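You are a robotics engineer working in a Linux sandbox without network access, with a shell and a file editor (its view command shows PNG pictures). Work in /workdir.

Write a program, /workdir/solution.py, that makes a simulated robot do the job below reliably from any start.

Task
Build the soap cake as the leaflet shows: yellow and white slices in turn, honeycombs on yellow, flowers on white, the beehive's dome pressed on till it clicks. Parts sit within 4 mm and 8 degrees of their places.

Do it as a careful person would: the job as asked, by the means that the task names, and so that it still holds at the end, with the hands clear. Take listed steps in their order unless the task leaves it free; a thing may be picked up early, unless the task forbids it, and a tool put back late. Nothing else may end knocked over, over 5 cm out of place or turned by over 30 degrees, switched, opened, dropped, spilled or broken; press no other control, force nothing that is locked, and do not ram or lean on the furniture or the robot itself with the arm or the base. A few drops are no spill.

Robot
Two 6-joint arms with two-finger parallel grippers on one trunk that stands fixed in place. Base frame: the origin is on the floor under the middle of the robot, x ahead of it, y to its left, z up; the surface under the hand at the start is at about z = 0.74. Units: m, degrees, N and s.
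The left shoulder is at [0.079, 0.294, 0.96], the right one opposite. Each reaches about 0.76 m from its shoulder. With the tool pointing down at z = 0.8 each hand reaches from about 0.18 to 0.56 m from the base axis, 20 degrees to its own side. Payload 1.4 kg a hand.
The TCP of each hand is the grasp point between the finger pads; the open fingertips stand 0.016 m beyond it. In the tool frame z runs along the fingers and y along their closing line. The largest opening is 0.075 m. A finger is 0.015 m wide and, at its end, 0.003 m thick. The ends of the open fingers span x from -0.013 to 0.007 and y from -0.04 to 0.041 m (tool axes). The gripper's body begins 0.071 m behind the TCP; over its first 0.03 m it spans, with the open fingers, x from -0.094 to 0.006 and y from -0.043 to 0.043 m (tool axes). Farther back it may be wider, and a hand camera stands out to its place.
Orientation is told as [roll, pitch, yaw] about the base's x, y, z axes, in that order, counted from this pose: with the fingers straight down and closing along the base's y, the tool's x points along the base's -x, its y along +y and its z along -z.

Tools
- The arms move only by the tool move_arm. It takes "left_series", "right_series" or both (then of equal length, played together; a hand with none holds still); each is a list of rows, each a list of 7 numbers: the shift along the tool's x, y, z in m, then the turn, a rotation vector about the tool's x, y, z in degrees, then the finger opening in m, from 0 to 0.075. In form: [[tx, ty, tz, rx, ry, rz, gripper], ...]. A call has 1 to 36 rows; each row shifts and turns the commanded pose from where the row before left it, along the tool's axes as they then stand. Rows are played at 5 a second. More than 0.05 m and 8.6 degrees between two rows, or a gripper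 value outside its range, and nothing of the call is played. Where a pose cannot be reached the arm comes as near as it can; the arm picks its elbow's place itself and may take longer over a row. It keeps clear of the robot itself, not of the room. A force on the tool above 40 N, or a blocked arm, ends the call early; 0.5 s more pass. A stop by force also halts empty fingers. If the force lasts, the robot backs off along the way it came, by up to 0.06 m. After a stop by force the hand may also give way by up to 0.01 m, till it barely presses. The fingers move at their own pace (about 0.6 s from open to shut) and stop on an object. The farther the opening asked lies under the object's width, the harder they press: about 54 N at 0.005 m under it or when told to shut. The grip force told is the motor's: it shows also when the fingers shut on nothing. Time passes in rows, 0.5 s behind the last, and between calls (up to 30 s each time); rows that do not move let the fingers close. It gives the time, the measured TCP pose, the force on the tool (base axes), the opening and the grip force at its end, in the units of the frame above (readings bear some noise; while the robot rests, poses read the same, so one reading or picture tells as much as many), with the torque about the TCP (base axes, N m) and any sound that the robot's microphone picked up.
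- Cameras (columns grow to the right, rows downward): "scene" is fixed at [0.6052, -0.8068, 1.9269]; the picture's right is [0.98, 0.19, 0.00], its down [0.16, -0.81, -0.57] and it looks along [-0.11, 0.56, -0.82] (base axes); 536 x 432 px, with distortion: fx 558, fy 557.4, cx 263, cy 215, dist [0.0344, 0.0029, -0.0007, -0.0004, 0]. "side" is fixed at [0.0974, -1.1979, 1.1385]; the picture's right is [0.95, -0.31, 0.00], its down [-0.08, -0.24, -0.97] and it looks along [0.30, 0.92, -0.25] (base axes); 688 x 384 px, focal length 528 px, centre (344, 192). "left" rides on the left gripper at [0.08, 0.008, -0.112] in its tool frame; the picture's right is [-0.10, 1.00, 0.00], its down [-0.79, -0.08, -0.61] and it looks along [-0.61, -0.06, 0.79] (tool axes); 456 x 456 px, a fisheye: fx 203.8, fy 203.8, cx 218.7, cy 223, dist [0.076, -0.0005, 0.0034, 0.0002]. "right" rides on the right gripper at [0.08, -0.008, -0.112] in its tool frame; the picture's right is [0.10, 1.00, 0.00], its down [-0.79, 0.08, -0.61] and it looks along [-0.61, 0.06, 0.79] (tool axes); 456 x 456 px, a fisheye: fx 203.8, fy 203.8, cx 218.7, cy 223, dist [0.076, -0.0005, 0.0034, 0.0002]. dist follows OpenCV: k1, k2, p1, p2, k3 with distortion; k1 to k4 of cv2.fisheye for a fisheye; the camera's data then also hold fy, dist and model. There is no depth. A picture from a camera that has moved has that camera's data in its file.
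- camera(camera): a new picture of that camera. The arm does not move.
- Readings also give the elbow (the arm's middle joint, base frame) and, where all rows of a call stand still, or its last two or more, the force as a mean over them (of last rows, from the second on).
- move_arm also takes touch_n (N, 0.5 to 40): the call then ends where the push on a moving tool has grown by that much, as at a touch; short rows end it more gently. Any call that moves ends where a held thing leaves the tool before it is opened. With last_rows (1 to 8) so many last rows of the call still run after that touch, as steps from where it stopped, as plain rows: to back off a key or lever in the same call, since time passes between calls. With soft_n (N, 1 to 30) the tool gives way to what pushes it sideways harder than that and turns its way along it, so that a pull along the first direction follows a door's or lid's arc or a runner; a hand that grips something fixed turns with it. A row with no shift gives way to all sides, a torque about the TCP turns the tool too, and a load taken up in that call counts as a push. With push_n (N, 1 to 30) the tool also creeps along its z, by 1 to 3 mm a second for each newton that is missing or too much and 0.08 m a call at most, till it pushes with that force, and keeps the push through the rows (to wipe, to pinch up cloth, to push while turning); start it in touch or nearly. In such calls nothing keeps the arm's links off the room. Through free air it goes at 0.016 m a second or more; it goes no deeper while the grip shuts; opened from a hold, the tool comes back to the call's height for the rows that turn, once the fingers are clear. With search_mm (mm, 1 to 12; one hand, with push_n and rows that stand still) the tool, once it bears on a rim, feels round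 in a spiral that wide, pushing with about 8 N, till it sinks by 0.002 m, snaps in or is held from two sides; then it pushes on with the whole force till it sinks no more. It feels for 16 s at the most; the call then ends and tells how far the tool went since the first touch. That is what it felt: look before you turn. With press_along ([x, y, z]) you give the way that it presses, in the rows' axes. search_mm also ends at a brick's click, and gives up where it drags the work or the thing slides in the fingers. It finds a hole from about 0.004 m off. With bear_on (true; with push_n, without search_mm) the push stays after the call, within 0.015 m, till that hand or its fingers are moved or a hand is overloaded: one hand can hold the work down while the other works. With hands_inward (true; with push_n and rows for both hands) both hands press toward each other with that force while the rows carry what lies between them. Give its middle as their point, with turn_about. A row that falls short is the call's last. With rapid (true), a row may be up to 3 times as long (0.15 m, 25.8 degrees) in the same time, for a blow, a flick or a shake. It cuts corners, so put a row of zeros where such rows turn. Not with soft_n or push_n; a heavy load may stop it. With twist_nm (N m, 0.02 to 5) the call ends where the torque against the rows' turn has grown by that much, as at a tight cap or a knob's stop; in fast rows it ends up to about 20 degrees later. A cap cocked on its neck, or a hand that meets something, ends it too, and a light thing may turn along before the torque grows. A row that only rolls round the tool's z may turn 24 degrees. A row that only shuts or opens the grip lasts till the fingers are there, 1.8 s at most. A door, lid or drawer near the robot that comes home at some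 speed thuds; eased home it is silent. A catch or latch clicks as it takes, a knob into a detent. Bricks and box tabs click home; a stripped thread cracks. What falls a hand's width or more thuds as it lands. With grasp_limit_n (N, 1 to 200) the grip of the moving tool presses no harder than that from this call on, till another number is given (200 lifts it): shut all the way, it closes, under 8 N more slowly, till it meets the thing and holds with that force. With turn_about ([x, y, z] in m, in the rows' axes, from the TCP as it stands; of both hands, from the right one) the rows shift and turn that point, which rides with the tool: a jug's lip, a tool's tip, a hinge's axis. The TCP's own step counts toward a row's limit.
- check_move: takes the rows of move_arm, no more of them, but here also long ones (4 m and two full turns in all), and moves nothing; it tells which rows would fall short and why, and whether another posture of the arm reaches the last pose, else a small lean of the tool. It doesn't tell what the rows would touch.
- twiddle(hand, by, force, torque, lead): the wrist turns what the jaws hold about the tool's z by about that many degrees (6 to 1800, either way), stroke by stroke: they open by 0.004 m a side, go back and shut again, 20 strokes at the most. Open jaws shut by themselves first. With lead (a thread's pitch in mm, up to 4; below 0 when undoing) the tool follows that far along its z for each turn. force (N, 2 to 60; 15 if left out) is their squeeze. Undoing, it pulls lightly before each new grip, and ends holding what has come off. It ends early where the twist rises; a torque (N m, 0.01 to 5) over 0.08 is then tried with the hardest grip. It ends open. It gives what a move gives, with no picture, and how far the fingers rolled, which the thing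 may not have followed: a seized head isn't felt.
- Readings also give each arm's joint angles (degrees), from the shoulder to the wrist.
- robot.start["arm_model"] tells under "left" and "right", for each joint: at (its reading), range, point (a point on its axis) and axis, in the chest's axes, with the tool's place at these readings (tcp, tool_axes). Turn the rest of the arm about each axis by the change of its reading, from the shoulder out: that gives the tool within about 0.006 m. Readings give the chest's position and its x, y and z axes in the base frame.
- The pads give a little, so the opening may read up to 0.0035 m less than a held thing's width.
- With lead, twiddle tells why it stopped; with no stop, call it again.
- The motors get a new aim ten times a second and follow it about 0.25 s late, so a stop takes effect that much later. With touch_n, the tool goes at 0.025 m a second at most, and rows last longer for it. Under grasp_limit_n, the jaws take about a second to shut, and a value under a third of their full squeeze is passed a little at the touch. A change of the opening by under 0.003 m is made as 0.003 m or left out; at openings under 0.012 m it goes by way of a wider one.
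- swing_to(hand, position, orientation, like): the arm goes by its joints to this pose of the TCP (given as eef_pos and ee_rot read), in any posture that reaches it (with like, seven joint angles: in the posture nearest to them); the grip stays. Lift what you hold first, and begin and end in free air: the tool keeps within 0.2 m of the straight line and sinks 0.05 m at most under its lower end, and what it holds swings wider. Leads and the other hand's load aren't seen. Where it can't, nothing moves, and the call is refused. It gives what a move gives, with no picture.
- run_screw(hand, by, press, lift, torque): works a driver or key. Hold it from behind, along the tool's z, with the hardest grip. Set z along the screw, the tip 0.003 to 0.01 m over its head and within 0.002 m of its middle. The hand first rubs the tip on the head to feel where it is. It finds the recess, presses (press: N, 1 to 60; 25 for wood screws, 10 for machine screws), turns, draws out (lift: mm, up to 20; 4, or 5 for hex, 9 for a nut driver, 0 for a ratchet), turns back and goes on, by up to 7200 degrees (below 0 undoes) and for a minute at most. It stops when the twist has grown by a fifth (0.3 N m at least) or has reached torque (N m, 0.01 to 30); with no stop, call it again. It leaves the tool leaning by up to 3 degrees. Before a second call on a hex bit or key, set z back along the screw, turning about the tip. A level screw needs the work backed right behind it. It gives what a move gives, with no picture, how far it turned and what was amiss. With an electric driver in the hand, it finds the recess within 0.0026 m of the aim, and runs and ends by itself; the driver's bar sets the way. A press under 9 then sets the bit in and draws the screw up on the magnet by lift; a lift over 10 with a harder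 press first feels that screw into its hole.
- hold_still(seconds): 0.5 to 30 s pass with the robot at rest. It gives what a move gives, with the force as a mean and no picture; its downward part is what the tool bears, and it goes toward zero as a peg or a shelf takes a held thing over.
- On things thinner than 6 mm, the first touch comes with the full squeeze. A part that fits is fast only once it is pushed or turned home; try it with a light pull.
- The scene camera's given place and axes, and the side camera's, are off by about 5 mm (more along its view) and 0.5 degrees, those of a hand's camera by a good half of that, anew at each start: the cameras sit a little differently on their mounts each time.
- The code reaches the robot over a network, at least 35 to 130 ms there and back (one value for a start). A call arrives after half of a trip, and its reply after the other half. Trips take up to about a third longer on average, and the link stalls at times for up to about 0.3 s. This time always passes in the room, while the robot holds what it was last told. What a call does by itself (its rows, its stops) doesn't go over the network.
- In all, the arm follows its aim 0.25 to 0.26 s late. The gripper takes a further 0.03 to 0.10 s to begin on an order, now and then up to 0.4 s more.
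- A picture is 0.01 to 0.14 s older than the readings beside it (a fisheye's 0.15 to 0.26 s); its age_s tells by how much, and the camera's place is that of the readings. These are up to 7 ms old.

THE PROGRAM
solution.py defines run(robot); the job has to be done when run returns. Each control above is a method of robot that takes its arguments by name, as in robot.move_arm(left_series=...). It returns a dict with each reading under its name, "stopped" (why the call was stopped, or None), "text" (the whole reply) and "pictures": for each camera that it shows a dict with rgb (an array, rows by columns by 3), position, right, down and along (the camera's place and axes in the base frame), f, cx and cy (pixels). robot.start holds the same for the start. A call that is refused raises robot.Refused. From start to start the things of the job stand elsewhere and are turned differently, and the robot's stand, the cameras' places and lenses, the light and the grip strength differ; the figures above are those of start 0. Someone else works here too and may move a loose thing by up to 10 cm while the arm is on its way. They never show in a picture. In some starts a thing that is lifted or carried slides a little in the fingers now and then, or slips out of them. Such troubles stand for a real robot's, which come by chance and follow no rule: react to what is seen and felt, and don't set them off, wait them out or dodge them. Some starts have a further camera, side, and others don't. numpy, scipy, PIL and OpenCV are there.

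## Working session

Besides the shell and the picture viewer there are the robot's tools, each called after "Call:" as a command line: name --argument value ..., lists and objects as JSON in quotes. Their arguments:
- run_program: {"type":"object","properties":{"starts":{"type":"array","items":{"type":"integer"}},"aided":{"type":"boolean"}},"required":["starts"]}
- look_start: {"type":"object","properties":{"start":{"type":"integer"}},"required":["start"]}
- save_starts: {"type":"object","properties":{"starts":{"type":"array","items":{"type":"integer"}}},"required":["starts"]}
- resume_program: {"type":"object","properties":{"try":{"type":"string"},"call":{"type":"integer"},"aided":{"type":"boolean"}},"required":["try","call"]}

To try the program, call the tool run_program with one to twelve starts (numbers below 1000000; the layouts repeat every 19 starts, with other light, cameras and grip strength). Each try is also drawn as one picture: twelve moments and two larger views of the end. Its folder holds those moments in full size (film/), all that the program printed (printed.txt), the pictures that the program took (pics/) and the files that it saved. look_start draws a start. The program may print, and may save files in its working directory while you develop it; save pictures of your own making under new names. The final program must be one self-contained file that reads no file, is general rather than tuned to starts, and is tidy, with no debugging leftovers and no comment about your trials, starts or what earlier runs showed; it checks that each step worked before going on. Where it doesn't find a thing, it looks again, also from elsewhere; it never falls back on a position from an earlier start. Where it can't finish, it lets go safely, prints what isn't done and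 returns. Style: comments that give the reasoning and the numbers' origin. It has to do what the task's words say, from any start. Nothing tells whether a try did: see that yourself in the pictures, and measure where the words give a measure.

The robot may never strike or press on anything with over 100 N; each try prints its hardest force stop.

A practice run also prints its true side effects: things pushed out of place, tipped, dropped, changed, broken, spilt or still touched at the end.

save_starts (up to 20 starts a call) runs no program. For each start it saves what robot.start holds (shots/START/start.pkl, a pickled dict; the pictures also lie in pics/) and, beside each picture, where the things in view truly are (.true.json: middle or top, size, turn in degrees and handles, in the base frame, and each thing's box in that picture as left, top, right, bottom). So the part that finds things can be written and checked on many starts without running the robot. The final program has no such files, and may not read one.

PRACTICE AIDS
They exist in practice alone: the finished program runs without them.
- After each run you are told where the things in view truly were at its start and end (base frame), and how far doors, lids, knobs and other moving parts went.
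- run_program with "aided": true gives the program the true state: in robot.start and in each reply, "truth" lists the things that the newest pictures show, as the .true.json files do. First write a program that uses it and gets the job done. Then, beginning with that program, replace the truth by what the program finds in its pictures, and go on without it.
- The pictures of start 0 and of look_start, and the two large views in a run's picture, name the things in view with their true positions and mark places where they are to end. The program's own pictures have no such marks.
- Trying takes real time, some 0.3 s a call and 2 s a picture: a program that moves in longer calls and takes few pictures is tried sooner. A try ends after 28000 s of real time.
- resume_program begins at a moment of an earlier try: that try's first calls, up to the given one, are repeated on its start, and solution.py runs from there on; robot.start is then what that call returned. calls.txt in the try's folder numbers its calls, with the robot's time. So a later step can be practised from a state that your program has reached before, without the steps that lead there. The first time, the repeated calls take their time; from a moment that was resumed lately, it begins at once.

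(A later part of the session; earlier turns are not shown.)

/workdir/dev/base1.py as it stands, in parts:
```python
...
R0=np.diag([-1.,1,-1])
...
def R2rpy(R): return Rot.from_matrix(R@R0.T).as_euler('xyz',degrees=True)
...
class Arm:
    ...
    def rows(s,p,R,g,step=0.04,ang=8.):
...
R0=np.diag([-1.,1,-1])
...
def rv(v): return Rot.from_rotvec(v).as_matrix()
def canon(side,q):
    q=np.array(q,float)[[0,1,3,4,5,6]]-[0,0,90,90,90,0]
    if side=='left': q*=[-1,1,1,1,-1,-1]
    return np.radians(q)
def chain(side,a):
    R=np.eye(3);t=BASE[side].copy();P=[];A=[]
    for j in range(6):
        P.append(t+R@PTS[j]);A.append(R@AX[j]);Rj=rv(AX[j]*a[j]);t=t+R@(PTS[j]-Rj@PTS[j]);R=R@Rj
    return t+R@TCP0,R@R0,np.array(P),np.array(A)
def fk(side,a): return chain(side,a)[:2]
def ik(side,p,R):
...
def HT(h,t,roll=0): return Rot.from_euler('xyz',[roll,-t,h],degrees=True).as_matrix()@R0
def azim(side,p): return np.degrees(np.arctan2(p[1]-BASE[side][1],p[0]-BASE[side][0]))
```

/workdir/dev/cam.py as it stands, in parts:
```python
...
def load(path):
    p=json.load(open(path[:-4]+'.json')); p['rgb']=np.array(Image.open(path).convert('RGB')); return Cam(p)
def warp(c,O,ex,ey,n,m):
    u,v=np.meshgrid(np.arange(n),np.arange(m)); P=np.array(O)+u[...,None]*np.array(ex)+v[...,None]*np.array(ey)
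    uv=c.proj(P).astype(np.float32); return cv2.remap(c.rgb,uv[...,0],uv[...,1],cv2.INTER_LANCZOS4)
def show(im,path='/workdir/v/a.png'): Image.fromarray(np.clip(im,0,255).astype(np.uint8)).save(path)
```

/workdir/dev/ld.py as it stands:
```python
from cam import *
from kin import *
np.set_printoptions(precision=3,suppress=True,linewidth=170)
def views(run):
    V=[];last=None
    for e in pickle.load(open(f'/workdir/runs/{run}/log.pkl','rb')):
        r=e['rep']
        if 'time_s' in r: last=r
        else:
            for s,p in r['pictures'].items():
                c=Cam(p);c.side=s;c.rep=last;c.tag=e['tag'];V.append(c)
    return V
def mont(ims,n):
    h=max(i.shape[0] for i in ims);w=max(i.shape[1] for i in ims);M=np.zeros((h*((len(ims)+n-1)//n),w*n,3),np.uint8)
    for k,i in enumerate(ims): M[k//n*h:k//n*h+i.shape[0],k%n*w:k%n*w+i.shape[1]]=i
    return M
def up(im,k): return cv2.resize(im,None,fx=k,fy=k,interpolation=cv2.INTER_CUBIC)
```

View /workdir/v/a.png

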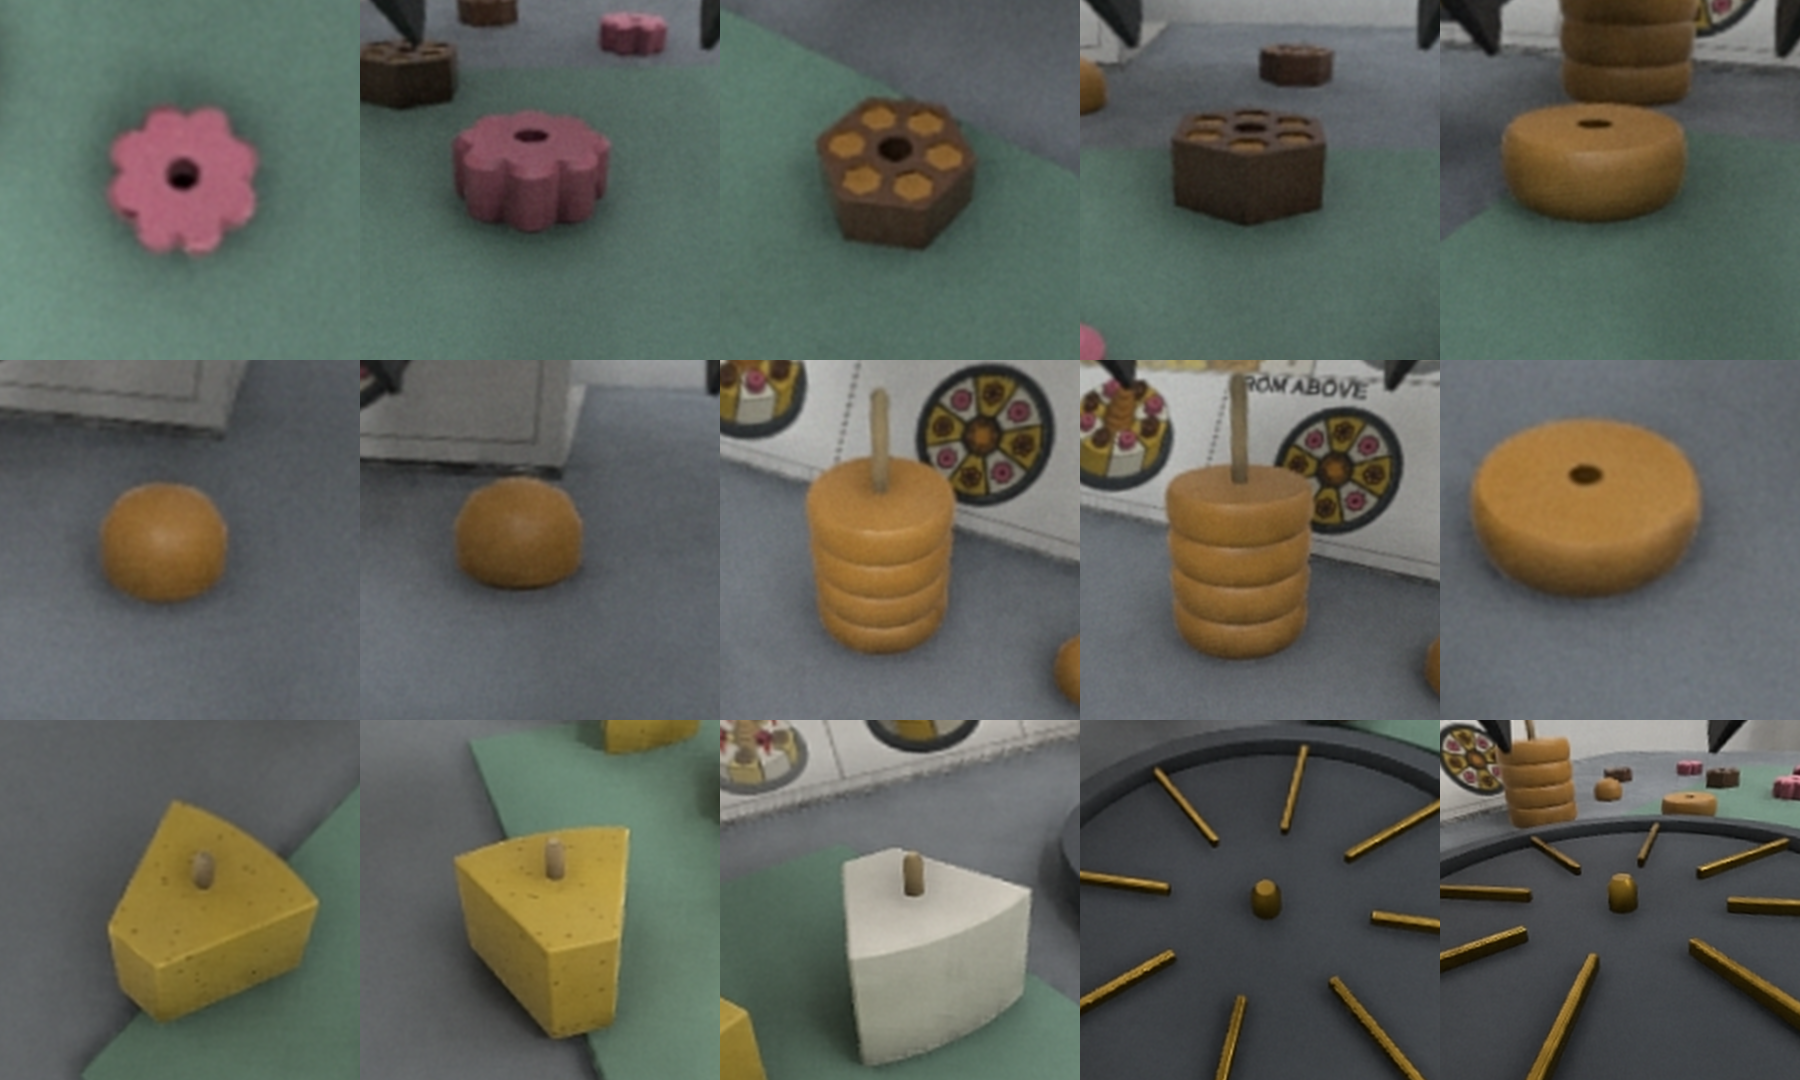

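```bash
cd /workdir; df -h . | tail -1; cp dev/base1.py solution.py; cat >> solution.py <<'E'
def run(robot):
    A={s:Arm(robot,s) for s in ('left','right')}
    a={}
    for s,p,R in (('left',[.52,.12,.88],HT(-25,25)),('right',[.45,-.3,.85],HT(20,10))):
        r=robot.swing_to(hand=s,position=p,orientation=[float(x) for x in R2rpy(R)]); A[s].p=np.array(p);A[s].R=R;a[s]=ik(s,p,R)
        print(r[s+'_eef_pos'],r[s+'_ee_rot'],r['time_s'])
    D=[]
    def step(tag,da,wait=0):
        kw={}
        for s in A:
            a[s]=a[s]+np.radians(da);p,R=fk(s,a[s]);kw[s+'_series']=A[s].rows(p,R,.075)+[[0,0,0,0,0,0,.075]]*wait;A[s].p=p;A[s].R=R
        r=robot.move_arm(**kw);D.append((tag,dict(a),{k:v for k,v in r.items() if k!='text'}))
    for j in range(5):
        for sg in [1]*12+[-1]*20+[1]*8: step(j,np.eye(6)[j]*sg*(.06 if j==0 else .12))
    rng=np.random.default_rng(0)
    for k in range(30):
        d=rng.normal(0,1,6)*[.6,.8,.8,1.2,1.2,1.2]
        step('r',d);step('r',-d)
        if k%6==0: step('z',np.zeros(6))
    pickle.dump(D,open('fr.pkl','wb'))
E
```

```text
/dev/vda        252G  1.5G   80G   2% /
```

Call:
run_program --starts '[3]'

```text
start 3: the program ran to its end; ended at 208 s after 267 calls; force stops 0; side effects: none; picture: runs/006_start3/film.png
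truly, at the start (base frame, m): cake plate middle [0.49, 0.055, 0.752], turned -90.0 degrees; soap honeycomb middle [0.721, -0.246, 0.747], turned 97.0 degrees; goat milk soap slice middle [0.421, 0.22, 0.773], turned 0.0 degrees; soap flower middle [0.58, -0.266, 0.753], turned 83.0 degrees; turmeric soap slice middle [0.505, 0.392, 0.773], turned -60.0 degrees; turmeric soap slice middle [0.307, 0.209, 0.767], turned 22.0 degrees; soap honeycomb middle [0.332, -0.076, 0.747], turned -96.0 degrees; goat milk soap slice middle [0.385, 0.302, 0.773], turned -3.0 degrees; goat milk soap slice middle [0.623, 0.449, 0.772], turned -123.0 degrees; turmeric soap slice middle [0.514, 0.31, 0.773], turned 180.0 degrees; soap honeycomb middle [0.426, -0.227, 0.753], turned -41.0 degrees; goat milk soap slice middle [0.409, 0.522, 0.767], turned -114.0 degrees; soap flower middle [0.392, -0.305, 0.753], turned 44.0 degrees; soap flower middle [0.485, -0.237, 0.753], turned -95.0 degrees; turmeric soap slice middle [0.515, 0.213, 0.773], turned 76.0 degrees; soap honeycomb middle [0.623, -0.135, 0.747], turned 57.0 degrees
truly, at the end (base frame, m): cake plate middle [0.49, 0.055, 0.752], turned -90.0 degrees; soap honeycomb middle [0.721, -0.246, 0.747], turned 97.0 degrees; goat milk soap slice middle [0.421, 0.22, 0.773], turned 0.0 degrees; soap flower middle [0.58, -0.266, 0.753], turned 83.0 degrees; turmeric soap slice middle [0.505, 0.392, 0.773], turned -60.0 degrees; turmeric soap slice middle [0.307, 0.209, 0.767], turned 22.0 degrees; soap honeycomb middle [0.332, -0.076, 0.747], turned -96.0 degrees; goat milk soap slice middle [0.385, 0.302, 0.773], turned -3.0 degrees; goat milk soap slice middle [0.623, 0.449, 0.772], turned -123.0 degrees; turmeric soap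 slice middle [0.514, 0.31, 0.773], turned 180.0 degrees; soap honeycomb middle [0.426, -0.227, 0.753], turned -41.0 degrees; goat milk soap slice middle [0.409, 0.522, 0.767], turned -114.0 degrees; soap flower middle [0.392, -0.305, 0.753], turned 44.0 degrees; soap flower middle [0.485, -0.237, 0.753], turned -95.0 degrees; turmeric soap slice middle [0.515, 0.213, 0.773], turned 76.0 degrees; soap honeycomb middle [0.623, -0.135, 0.747], turned 57.0 degrees
[0.5083, 0.125, 0.8788] [-0.2, -22.0, -23.9] 1.1
[0.4404, -0.3016, 0.8517] [0.2, -8.1, 20.4] 2.1
```

```bash
cd /workdir/dev; cat > plot.py <<'E'
import numpy as np,cv2
COL=[(220,0,0),(0,150,0),(0,0,230),(200,140,0),(160,0,160),(0,160,160),(0,0,0)]
def plot(series,w=440,h=260,title='',dots=False):
    im=np.full((h,w,3),255,np.uint8);X=np.concatenate([np.asarray(s[0],float) for s in series]);Y=np.concatenate([np.asarray(s[1],float) for s in series])
    x0,x1,y0,y1=X.min(),X.max()+1e-9,Y.min(),Y.max()+1e-9
    f=lambda x,y:(int(40+(x-x0)/(x1-x0)*(w-50)),int(h-18-(y-y0)/(y1-y0)*(h-36)))
    if y0<0<y1: cv2.line(im,f(x0,0),f(x1,0),(200,200,200))
    if x0<0<x1: cv2.line(im,f(0,y0),f(0,y1),(200,200,200))
    for k,(x,y) in enumerate(series):
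        P=[f(a,b) for a,b in zip(x,y)]
        if not dots: cv2.polylines(im,[np.array(P)],False,COL[k%7],1,cv2.LINE_AA)
        for p in P: cv2.circle(im,p,2 if dots else 1,COL[k%7],-1)
    for t,p in (('%.2f'%y1,(0,22)),('%.2f'%y0,(0,h-18)),('%.2f'%x0,(40,h-4)),('%.2f'%x1,(w-45,h-4)),(title,(100,12))): cv2.putText(im,t,p,0,.4,(0,0,0))
    return im
E
cat > e3.py <<'E'
from ld import *
from plot import *
D=pickle.load(open('../runs/006_start3/fr.pkl','rb'))
def best(s,r):
    a=canon(s,r[s+'_joint angles']);p,R,P,A=chain(s,a);Rm=Rot.from_euler('xyz',r[s+'_ee_rot'],degrees=True).as_matrix()@R0
    J=np.vstack([A.T/np.radians(.05),np.cross(A,p-P).T/1e-4,np.eye(6)/np.radians(.05)]);y=np.r_[Rot.from_matrix(Rm@R.T).as_rotvec()/np.radians(.05),(r[s+'_eef_pos']-p)/1e-4,np.zeros(6)]
    return a+np.linalg.lstsq(J,y,rcond=None)[0]
ims=[]
for s in ('left','right'):
    for j in range(5):
        E=[(np.degrees(a[s]),np.degrees(best(s,r))) for t,a,r in D if t==j];c=np.array([e[0] for e in E]);m=np.array([e[1] for e in E])
        ims.append(plot([(np.arange(40),(m-c)[:,k] if k!=j else m[:,j]-c[-1,j]) for k in range(6)]+[(np.arange(40),c[:,j]-c[-1,j])],360,260,f'{s} {j}'))
for s in ('left','right'):
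    E=[(np.degrees(a[s]),np.degrees(best(s,r))) for t,a,r in D if t=='r'];c=np.array([e[0] for e in E]);m=np.array([e[1] for e in E])
    for j in range(5): ims.append(plot([((c[1:]-m[:-1])[:,j],(m[1:]-m[:-1])[:,j])],360,260,f'{s} {j} move vs cmd-meas',True))
show(mont(ims,5))
E
python3 e3.py
```

```text
(no output)
```

View /workdir/v/a.png

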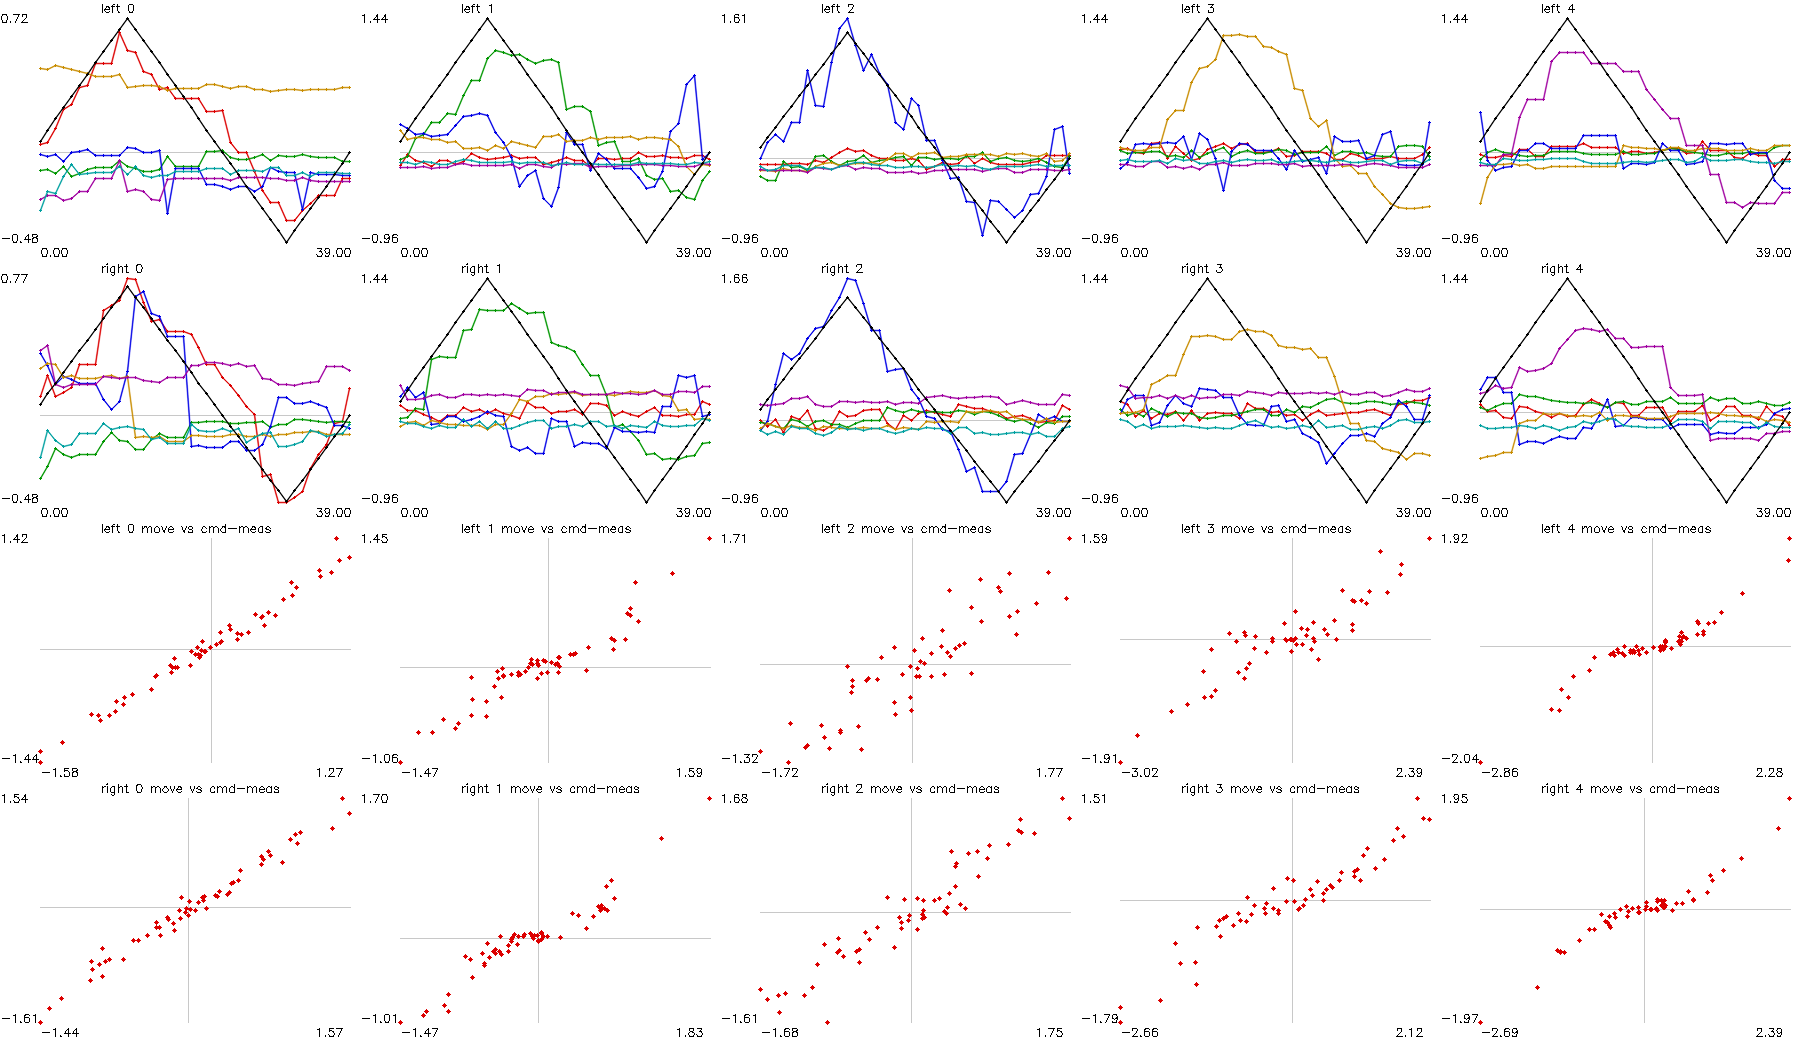

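```bash
cd /workdir/dev; cat >> e3.py <<'E'
for i,(t,a,r) in enumerate(D):
    if t=='z':
        for s in ('left','right'): print(s,np.degrees(best(s,r)-best(s,D[i-1][2])).round(2),np.degrees(best(s,r)-a[s]).round(2),(np.array(r[s+'_eef_pos'])-D[i-1][2][s+'_eef_pos'])*1e3)
for s in ('left','right'):
    e=np.array([np.array(r[s+'_eef_pos'])-fk(s,a[s])[0] for t,a,r in D if t=='r'])*1e3;print(e.mean(0),e.std(0))
    print(np.array([np.degrees(best(s,r)-canon(s,r[s+'_joint angles'])) for t,a,r in D]).std(0))
print(np.diff([r['time_s'] for t,a,r in D])[:20])
E
python3 e3.py
```

```text
left [-0.02  0.08 -0.32 -0.02  0.02  0.03] [-0.02  0.03  0.06  0.02 -0.4   0.09] [ 1.5 -0.8  1.1]
right [-0.    0.03 -0.05  0.03  0.    0.  ] [ 0.01  0.12  0.19 -0.02 -0.12  0.01] [0.1 0.  0. ]
left [-0.03  0.07 -0.09 -0.21  0.02 -0.21] [ 0.05  0.05  0.62  0.22 -0.52  0.61] [ 1.  -0.9  0.1]
right [-0.01 -0.   -0.   -0.11  0.03 -0.15] [-0.19  0.2  -0.15  0.68 -0.61  0.39] [ 0.5 -0.3  0. ]
left [ 0.03  0.06 -0.18  0.44  0.03  0.02] [ 0.07  0.07 -0.1  -0.36 -0.32  0.6 ] [-0.9  0.6  0. ]
right [-0.06 -0.   -0.07  0.38 -0.02 -0.04] [-0.   -0.23  0.18 -0.39 -0.2   0.42] [-1.2 -0.4  0.3]
left [ 0.04  0.   -0.   -0.    0.   -0.03] [-0.01 -0.16  0.17 -0.41 -0.14  0.46] [0.1 0.2 0. ]
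right [ 0.03 -0.01 -0.    0.01 -0.01 -0.14] [-0.26 -0.05 -0.08 -0.22 -0.3   0.29] [0.  0.1 0.1]
left [-0.05  0.01  0.01  0.03 -0.02 -0.31] [ 0.12 -0.02  0.02  0.17 -0.23  0.39] [-0.4 -0.5 -0.2]
right [-0.03  0.02  0.01  0.02  0.01 -0.07] [-0.12 -0.01  0.16  0.21 -0.21  0.44] [-0.2 -0.3 -0.2]
[ 0.071  0.532 -0.557] [2.444 1.495 2.306]
[0.028 0.029 0.021 0.021 0.017 0.02 ]
[-0.401 -0.314 -0.655] [2.468 1.213 1.59 ]
[0.029 0.028 0.025 0.023 0.021 0.023]
[0.7 0.8 0.8 0.7 0.8 0.7 0.8 0.7 0.8 0.8 0.7 0.8 0.7 0.8 0.7 0.9 0.8 0.7 0.8 0.7]
```

```bash
cd /workdir; cp dev/base1.py solution.py; cat >> solution.py <<'E'
def run(robot):
    A={s:Arm(robot,s) for s in ('left','right')}
    P0={};RR={}
    for s,p,R in (('left',[.52,.12,.88],HT(-25,25)),('right',[.50,-.25,.85],HT(20,20))):
        r=robot.swing_to(hand=s,position=p,orientation=[float(x) for x in R2rpy(R)]); A[s].p=np.array(p);A[s].R=R;P0[s]=np.array(p);RR[s]=R
    D=[]
    def step(tag,paths,wait=0):
        kw={}
        for s in A:
            rows=[]
            for p,R in paths[s]:
                rows+=A[s].rows(p,R,.075);A[s].p=p;A[s].R=R
            kw[s+'_series']=rows+[[0,0,0,0,0,0,.075]]*wait
        r=robot.move_arm(**kw);D.append((tag,{s:(A[s].p,A[s].R,T[s]) for s in A},{k:v for k,v in r.items() if k!='text'}));return r
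    rng=np.random.default_rng(0)
    for k in range(24):
        T={s:P0[s]+rng.normal(0,.01,3) for s in A}
        step('pre',{s:[(T[s]+[0,0,.025],RR[s])] for s in A})
        mode=k%3
        if mode==0: r=step('fast',{s:[(T[s],RR[s])] for s in A},3)
        if mode==1: r=step('slow',{s:[(T[s]+[0,0,z],RR[s]) for z in (.015,.009,.005,.003,.002,.001,0)] for s in A},3)
        if mode==2: r=step('dith',{s:[(T[s],RR[s])]+[fk(s,ik(s,T[s],RR[s])+np.radians([.3,.6,-.6,1,1,1])*u) for u in (1,1,-.8,-.8,.6,.6,-.4,-.4,.2,0)] for s in A},3)
        if k<3:
            for i in range(3):
                r=robot.hold_still(seconds=.6);D.append(('hold',D[-1][1],r))
        for i in range(4):
            r=step('it%d'%i,{s:[(A[s].p+(T[s]-r[s+'_eef_pos'])*[.8,.8,0],RR[s])] for s in A},2)
        for i in range(2):
            r=step('down',{s:[(A[s].p+[0,0,-z],RR[s]) for z in (.001,.002,.003)] for s in A},2)
    pickle.dump(D,open('fr.pkl','wb'))
E
```

```text
(no output)
```

Call:
run_program --starts '[8]'

```text
start 8: the program crashed; ended at 31 s after 25 calls; force stops 0; side effects: none; picture: runs/007_start8/film.png
truly, at the start (base frame, m): cake plate middle [0.49, -0.095, 0.752], turned -90.0 degrees; soap honeycomb middle [0.67, -0.332, 0.747], turned -25.0 degrees; goat milk soap slice middle [0.283, 0.163, 0.767], turned 148.0 degrees; soap flower middle [0.267, -0.476, 0.747], turned -164.0 degrees; turmeric soap slice middle [0.505, 0.252, 0.773], turned -173.0 degrees; turmeric soap slice middle [0.399, 0.27, 0.773], turned -58.0 degrees; soap honeycomb middle [0.417, -0.29, 0.753], turned -90.0 degrees; goat milk soap slice middle [0.514, 0.069, 0.773], turned 175.0 degrees; goat milk soap slice middle [0.572, 0.36, 0.767], turned -28.0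 degrees; turmeric soap slice middle [0.514, 0.16, 0.773], turned 180.0 degrees; soap honeycomb middle [0.317, -0.358, 0.747], turned 103.0 degrees; goat milk soap slice middle [0.461, 0.375, 0.767], turned -28.0 degrees; soap flower middle [0.245, -0.25, 0.747], turned 114.0 degrees; soap flower middle [0.485, -0.387, 0.753], turned -95.0 degrees; turmeric soap slice middle [0.653, 0.229, 0.771], turned 95.0 degrees; soap honeycomb middle [0.545, -0.592, 0.747], turned 3.0 degrees
truly, at the end (base frame, m): cake plate middle [0.49, -0.095, 0.752], turned -90.0 degrees; soap honeycomb middle [0.67, -0.332, 0.747], turned -25.0 degrees; goat milk soap slice middle [0.283, 0.163, 0.767], turned 148.0 degrees; soap flower middle [0.267, -0.476, 0.747], turned -164.0 degrees; turmeric soap slice middle [0.505, 0.252, 0.773], turned -173.0 degrees; turmeric soap slice middle [0.399, 0.27, 0.773], turned -58.0 degrees; soap honeycomb middle [0.417, -0.29, 0.753], turned -90.0 degrees; goat milk soap slice middle [0.514, 0.069, 0.773], turned 175.0 degrees; goat milk soap slice middle [0.572, 0.36, 0.767], turned -28.0 degrees; turmeric soap slice middle [0.514, 0.16, 0.773], turned 180.0 degrees; soap honeycomb middle [0.317, -0.358, 0.747], turned 103.0 degrees; goat milk soap slice middle [0.461, 0.375, 0.767], turned -28.0 degrees; soap flower middle [0.245, -0.25, 0.747], turned 114.0 degrees; soap flower middle [0.485, -0.387, 0.753], turned -95.0 degrees; turmeric soap slice middle [0.653, 0.229, 0.771], turned 95.0 degrees; soap honeycomb middle [0.545, -0.592, 0.747], turned 3.0 degrees
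Traceback (most recent call last):
  File "solution.py", line 86, in run
    step('pre',{s:[(T[s]+[0,0,.025],RR[s])] for s in A})
    ~~~~^^^^^^^^^^^^^^^^^^^^^^^^^^^^^^^^^^^^^^^^^^^^^^^^
  File "solution.py", line 82, in step
    r=robot.move_arm(**kw);D.append((tag,{s:(A[s].p,A[s].R,T[s]) for s in A},{k:v for k,v in r.items() if k!='text'}));return r
Refused: give rows for one hand, or as many for the one as for the other
```

```bash
cd /workdir/dev; cat > e4.py <<'E'
from ld import *
import glob
np.set_printoptions(precision=1)
D=pickle.load(open(sorted(glob.glob('../runs/*/fr.pkl'))[-1],'rb'))
for s in ('left','right'):
    line='';E={}
    for t,c,r in D:
        e=(np.array(r[s+'_eef_pos'])-c[s][2])*1e3;h=np.radians(azim(s,c[s][2]));e=rv([0,0,-h])@e
        if t=='pre':
            if line and len(E.get('it0',[]))<10: print(line)
            line='';continue
        E.setdefault(t,[]).append(e);line+=(t[:4] if t[:2] not in('it','ho') else '')+'(%.1f %.1f %.1f)'%tuple(e)
    for t,e in E.items(): print(s,t,np.mean(e,0),np.std(e,0))
E
python3 e4.py
```

```text
Traceback (most recent call last):
  File "/workdir/dev/e4.py", line 8, in <module>
    e=(np.array(r[s+'_eef_pos'])-c[s][2])*1e3;h=np.radians(azim(s,c[s][2]));e=rv([0,0,-h])@e
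                                                           ~~~~^^^^^^^^^^^
  File "/workdir/dev/kin.py", line 31, in azim
    def azim(side,p): return np.degrees(np.arctan2(p[1]-BASE[side][1],p[0]-BASE[side][0]))
                                                   ~^^^
IndexError: invalid index to scalar variable.
```

```bash
cd /workdir; sed -i "s/rows+=A\[s\].rows(p,R,.075);/rows+=A[s].rows(p,R,.075,step=.049)[:1] if np.linalg.norm(p-A[s].p)<.049 else 1\/0;/; s/rng.normal(0,.01,3)/rng.uniform(-.008,.008,3)/; s/\[0,0,.025\]/[0,0,.02]/" solution.py
```

```text
(no output)
```

Call:
run_program --starts '[8]'

```text
start 8: the program ran to its end; ended at 284 s after 203 calls; force stops 0; side effects: none; picture: runs/008_start8/film.png
truly, at the start (base frame, m): cake plate middle [0.49, -0.095, 0.752], turned -90.0 degrees; soap honeycomb middle [0.67, -0.332, 0.747], turned -25.0 degrees; goat milk soap slice middle [0.283, 0.163, 0.767], turned 148.0 degrees; soap flower middle [0.267, -0.476, 0.747], turned -164.0 degrees; turmeric soap slice middle [0.505, 0.252, 0.773], turned -173.0 degrees; turmeric soap slice middle [0.399, 0.27, 0.773], turned -58.0 degrees; soap honeycomb middle [0.417, -0.29, 0.753], turned -90.0 degrees; goat milk soap slice middle [0.514, 0.069, 0.773], turned 175.0 degrees; goat milk soap slice middle [0.572, 0.36, 0.767], turned -28.0 degrees; turmeric soap slice middle [0.514, 0.16, 0.773], turned 180.0 degrees; soap honeycomb middle [0.317, -0.358, 0.747], turned 103.0 degrees; goat milk soap slice middle [0.461, 0.375, 0.767], turned -28.0 degrees; soap flower middle [0.245, -0.25, 0.747], turned 114.0 degrees; soap flower middle [0.485, -0.387, 0.753], turned -95.0 degrees; turmeric soap slice middle [0.653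, 0.229, 0.771], turned 95.0 degrees; soap honeycomb middle [0.545, -0.592, 0.747], turned 3.0 degrees
truly, at the end (base frame, m): cake plate middle [0.49, -0.095, 0.752], turned -90.0 degrees; soap honeycomb middle [0.67, -0.332, 0.747], turned -25.0 degrees; goat milk soap slice middle [0.283, 0.163, 0.767], turned 148.0 degrees; soap flower middle [0.267, -0.476, 0.747], turned -164.0 degrees; turmeric soap slice middle [0.505, 0.252, 0.773], turned -173.0 degrees; turmeric soap slice middle [0.399, 0.27, 0.773], turned -58.0 degrees; soap honeycomb middle [0.417, -0.29, 0.753], turned -90.0 degrees; goat milk soap slice middle [0.514, 0.069, 0.773], turned 175.0 degrees; goat milk soap slice middle [0.572, 0.36, 0.767], turned -28.0 degrees; turmeric soap slice middle [0.514, 0.16, 0.773], turned 180.0 degrees; soap honeycomb middle [0.317, -0.358, 0.747], turned 103.0 degrees; goat milk soap slice middle [0.461, 0.375, 0.767], turned -28.0 degrees; soap flower middle [0.245, -0.25, 0.747], turned 114.0 degrees; soap flower middle [0.485, -0.387, 0.753], turned -95.0 degrees; turmeric soap slice middle [0.653, 0.229, 0.771], turned 95.0 degrees; soap honeycomb middle [0.545, -0.592, 0.747], turned 3.0 degrees
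```

```bash
cd /workdir/dev; python3 e4.py
```

```text
fast(-1.8 0.5 2.4)(-1.8 0.5 2.4)(-1.8 0.5 2.4)(-1.8 0.5 2.4)(0.7 0.7 1.4)(0.3 0.3 1.2)(0.3 0.3 1.2)(-0.7 -0.3 0.3)down(-1.7 -1.0 -2.7)down(-0.3 -0.8 -3.5)
slow(-0.9 0.3 2.3)(-0.9 0.3 2.3)(-0.9 0.3 2.3)(-0.9 0.3 2.3)(-1.0 0.1 1.3)(-1.0 0.1 1.3)(1.2 -0.6 1.2)(0.1 -0.0 0.7)down(0.7 0.4 -0.7)down(0.5 0.2 -2.9)
dith(0.4 -0.2 0.9)(0.4 -0.2 0.9)(0.4 -0.2 0.9)(0.4 -0.2 0.9)(0.4 -0.2 0.9)(-1.4 0.2 -0.8)(-1.3 0.1 -0.8)(0.9 0.0 1.2)down(0.2 -0.1 -1.5)down(0.6 -0.1 -3.4)
fast(-0.5 -0.9 1.4)(-0.5 -0.3 0.5)(-0.5 -0.3 0.5)(1.0 -0.2 1.6)(0.6 -0.2 1.5)down(-0.6 -0.2 -0.8)down(-0.1 0.2 -3.0)
slow(-0.4 -1.2 2.7)(-0.4 -0.2 2.3)(-0.4 -0.2 2.3)(-0.0 -0.1 1.6)(-0.0 -0.1 1.6)down(0.9 0.1 0.1)down(0.1 0.4 -2.8)
dith(0.2 -1.0 -1.1)(0.2 -0.7 -1.1)(0.1 0.2 -1.1)(0.1 0.2 -1.1)(0.0 -0.1 -1.0)down(-0.6 -0.2 -2.2)down(-1.1 -0.2 -4.7)
fast(0.3 -1.0 3.5)(-0.0 -0.4 2.4)(0.1 -0.4 2.4)(-0.7 0.5 2.0)(-0.5 0.2 1.9)down(-0.0 0.5 0.3)down(-0.0 0.7 -2.9)
slow(-0.3 0.2 3.2)(-0.3 0.2 3.2)(-0.3 0.2 3.1)(-0.3 -0.2 1.9)(-0.3 -0.2 1.9)down(0.6 -0.4 -0.1)down(0.8 0.0 -2.6)
dith(0.4 -1.1 0.7)(0.1 0.4 0.7)(0.1 0.4 0.7)(0.2 -0.4 0.8)(0.2 -0.4 0.8)down(-0.9 0.4 -1.8)down(-1.2 0.0 -4.2)
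left fast [ 0.  -0.8  3.1] [0.9 0.6 0.9]
left hold [-0.8  0.2  1.9] [0.9 0.3 0.7]
left it0 [-0.1 -0.3  1.7] [0.6 0.4 1.5]
left it1 [-0.4 -0.1  1.4] [0.5 0.4 1.5]
left it2 [ 0.  -0.   1.5] [0.5 0.3 1.3]
left it3 [0.1 0.  1.6] [0.5 0.3 1.1]
left down [ 0.   0.1 -1.6] [0.7 0.4 1.6]
left slow [ 0.2 -0.7  3.7] [0.7 0.7 0.9]
left dith [ 1.5 -1.   1.4] [1.1 0.4 1.2]
fast(-1.2 -0.9 1.4)(-1.2 -0.9 1.4)(-1.2 -0.9 1.4)(-1.2 -0.9 1.4)(-0.6 -0.3 0.5)(-0.6 -0.3 0.5)(1.1 0.1 0.3)(1.1 -0.1 0.6)down(-0.7 -0.1 -1.5)down(-0.6 0.4 -3.9)
slow(-1.7 -0.7 2.8)(-1.7 -0.7 2.8)(-1.7 -0.7 2.8)(-1.7 -0.7 2.8)(-0.7 -0.2 1.0)(-0.7 -0.2 1.0)(0.9 -0.2 1.0)(0.8 0.3 1.0)down(0.1 0.4 -1.2)down(1.2 0.3 -2.9)
dith(-1.7 -0.2 -0.7)(-1.7 -0.2 -0.7)(-1.7 -0.2 -0.7)(-1.7 -0.2 -0.7)(0.4 0.0 0.4)(0.4 -0.3 0.4)(0.4 -0.3 0.4)(0.3 0.3 0.5)down(-0.1 0.0 -0.3)down(0.0 0.2 -2.6)
fast(-0.3 -0.3 2.9)(-0.3 -0.3 2.9)(-0.3 -0.3 2.9)(-0.5 0.5 1.7)(-0.4 -0.2 1.5)down(0.3 0.1 -0.3)down(0.7 0.2 -2.5)
slow(-0.9 0.4 3.4)(-0.8 -0.1 2.5)(-0.8 -0.1 2.5)(0.2 0.3 2.2)(0.9 -0.2 2.4)down(0.9 0.0 0.5)down(1.2 -0.1 -2.3)
dith(1.5 0.5 2.3)(-0.6 -0.2 0.9)(-0.5 0.9 0.9)(-0.5 0.4 0.8)(-0.6 -0.2 0.6)down(-0.9 -0.6 0.0)down(-0.6 -0.4 -2.3)
fast(-1.0 -0.0 4.3)(-1.0 0.3 3.6)(0.3 0.2 3.3)(0.3 0.2 3.3)(0.3 0.2 3.3)down(0.6 -0.3 1.6)down(0.8 -0.4 -2.1)
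slow(-0.5 0.7 4.3)(-0.5 0.7 4.3)(-0.1 -0.4 2.9)(-0.1 0.1 2.9)(-0.1 0.1 2.9)down(0.2 -0.4 1.8)down(0.5 -0.2 -2.3)
dith(-0.2 0.3 1.1)(-0.2 0.3 1.1)(-0.1 -0.1 1.0)(-0.2 0.2 1.1)(-0.2 0.2 1.1)down(-0.0 -0.0 -0.2)down(0.8 0.5 -0.7)
right fast [0.2 0.3 5.8] [1.  0.6 2.8]
right hold [-1.5 -0.6  1.2] [0.2 0.3 1.4]
right it0 [-0.2  0.3  4.4] [0.6 0.4 2.5]
right it1 [-0.1  0.1  4.2] [0.5 0.3 2.4]
right it2 [-0.  0.  4.] [0.5 0.3 2.3]
right it3 [ 0. -0.  4.] [0.5 0.3 2.3]
right down [ 0.2 -0.1  1.3] [0.8 0.4 2.7]
right slow [0.5 0.8 6.4] [1.5 0.9 2.5]
right dith [1.5 0.9 3.9] [1.7 0.6 2.8]
```

```bash
cd /workdir/dev; cat > e5.py <<'E'
from ld import *
V=views('005_start5')
def tool(r,s): return np.array(r[s+'_eef_pos']),Rot.from_euler('xyz',r[s+'_ee_rot'],degrees=True).as_matrix()@R0
def grid(im,s,o,step=.01):
    im=im.copy()
    for k in range(-40,41):
        x=int(round(o[0]+k*step/s));y=int(round(o[1]+k*step/s))
        if 0<=x<im.shape[1]: im[::4,x]=(255,0,0) if k%5==0 else (0,200,255)
        if 0<=y<im.shape[0]: im[y,::4]=(255,0,0) if k%5==0 else (0,200,255)
    return im
g=lambda im:(255*(im/255)**.7).astype(np.uint8)
v=V[10];p,R=tool(v.rep,'left');s=.0003
a=grid(g(warp(v,p+R@[.12,-.004,-.25],-R[:,0]*s,R[:,2]*s,800,950)),s,(400,.25/s))
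v=V[12];p,R=tool(v.rep,'left')
b=grid(g(warp(v,p+R@[0,.09,-.25],-R[:,1]*s,R[:,2]*s,600,950)),s,(300,.25/s))
v=V[5];c=g(up(v.rgb[170:400,80:370],1.45));v=V[8];d=g(up(v.rgb[170:400,80:370],1.45));v=V[9];e=g(up(v.rgb[170:360,80:370],1.45))
c=np.vstack([c,d,e]);c=np.pad(c,((0,950-len(c)),(0,0),(0,0)))
show(np.hstack([a,b,c]))
for v in V[:10]: print(v.rep[v.side+'_width'],v.rep[v.side+'_finger_force'])
E
python3 e5.py
```

```text
0.0749 0.1
0.0502 0.0
0.03 0.1
0.0148 0.0
0.0 39.0
0.0749 0.0
0.0502 0.1
0.03 0.1
0.0148 0.1
0.0 39.1
```

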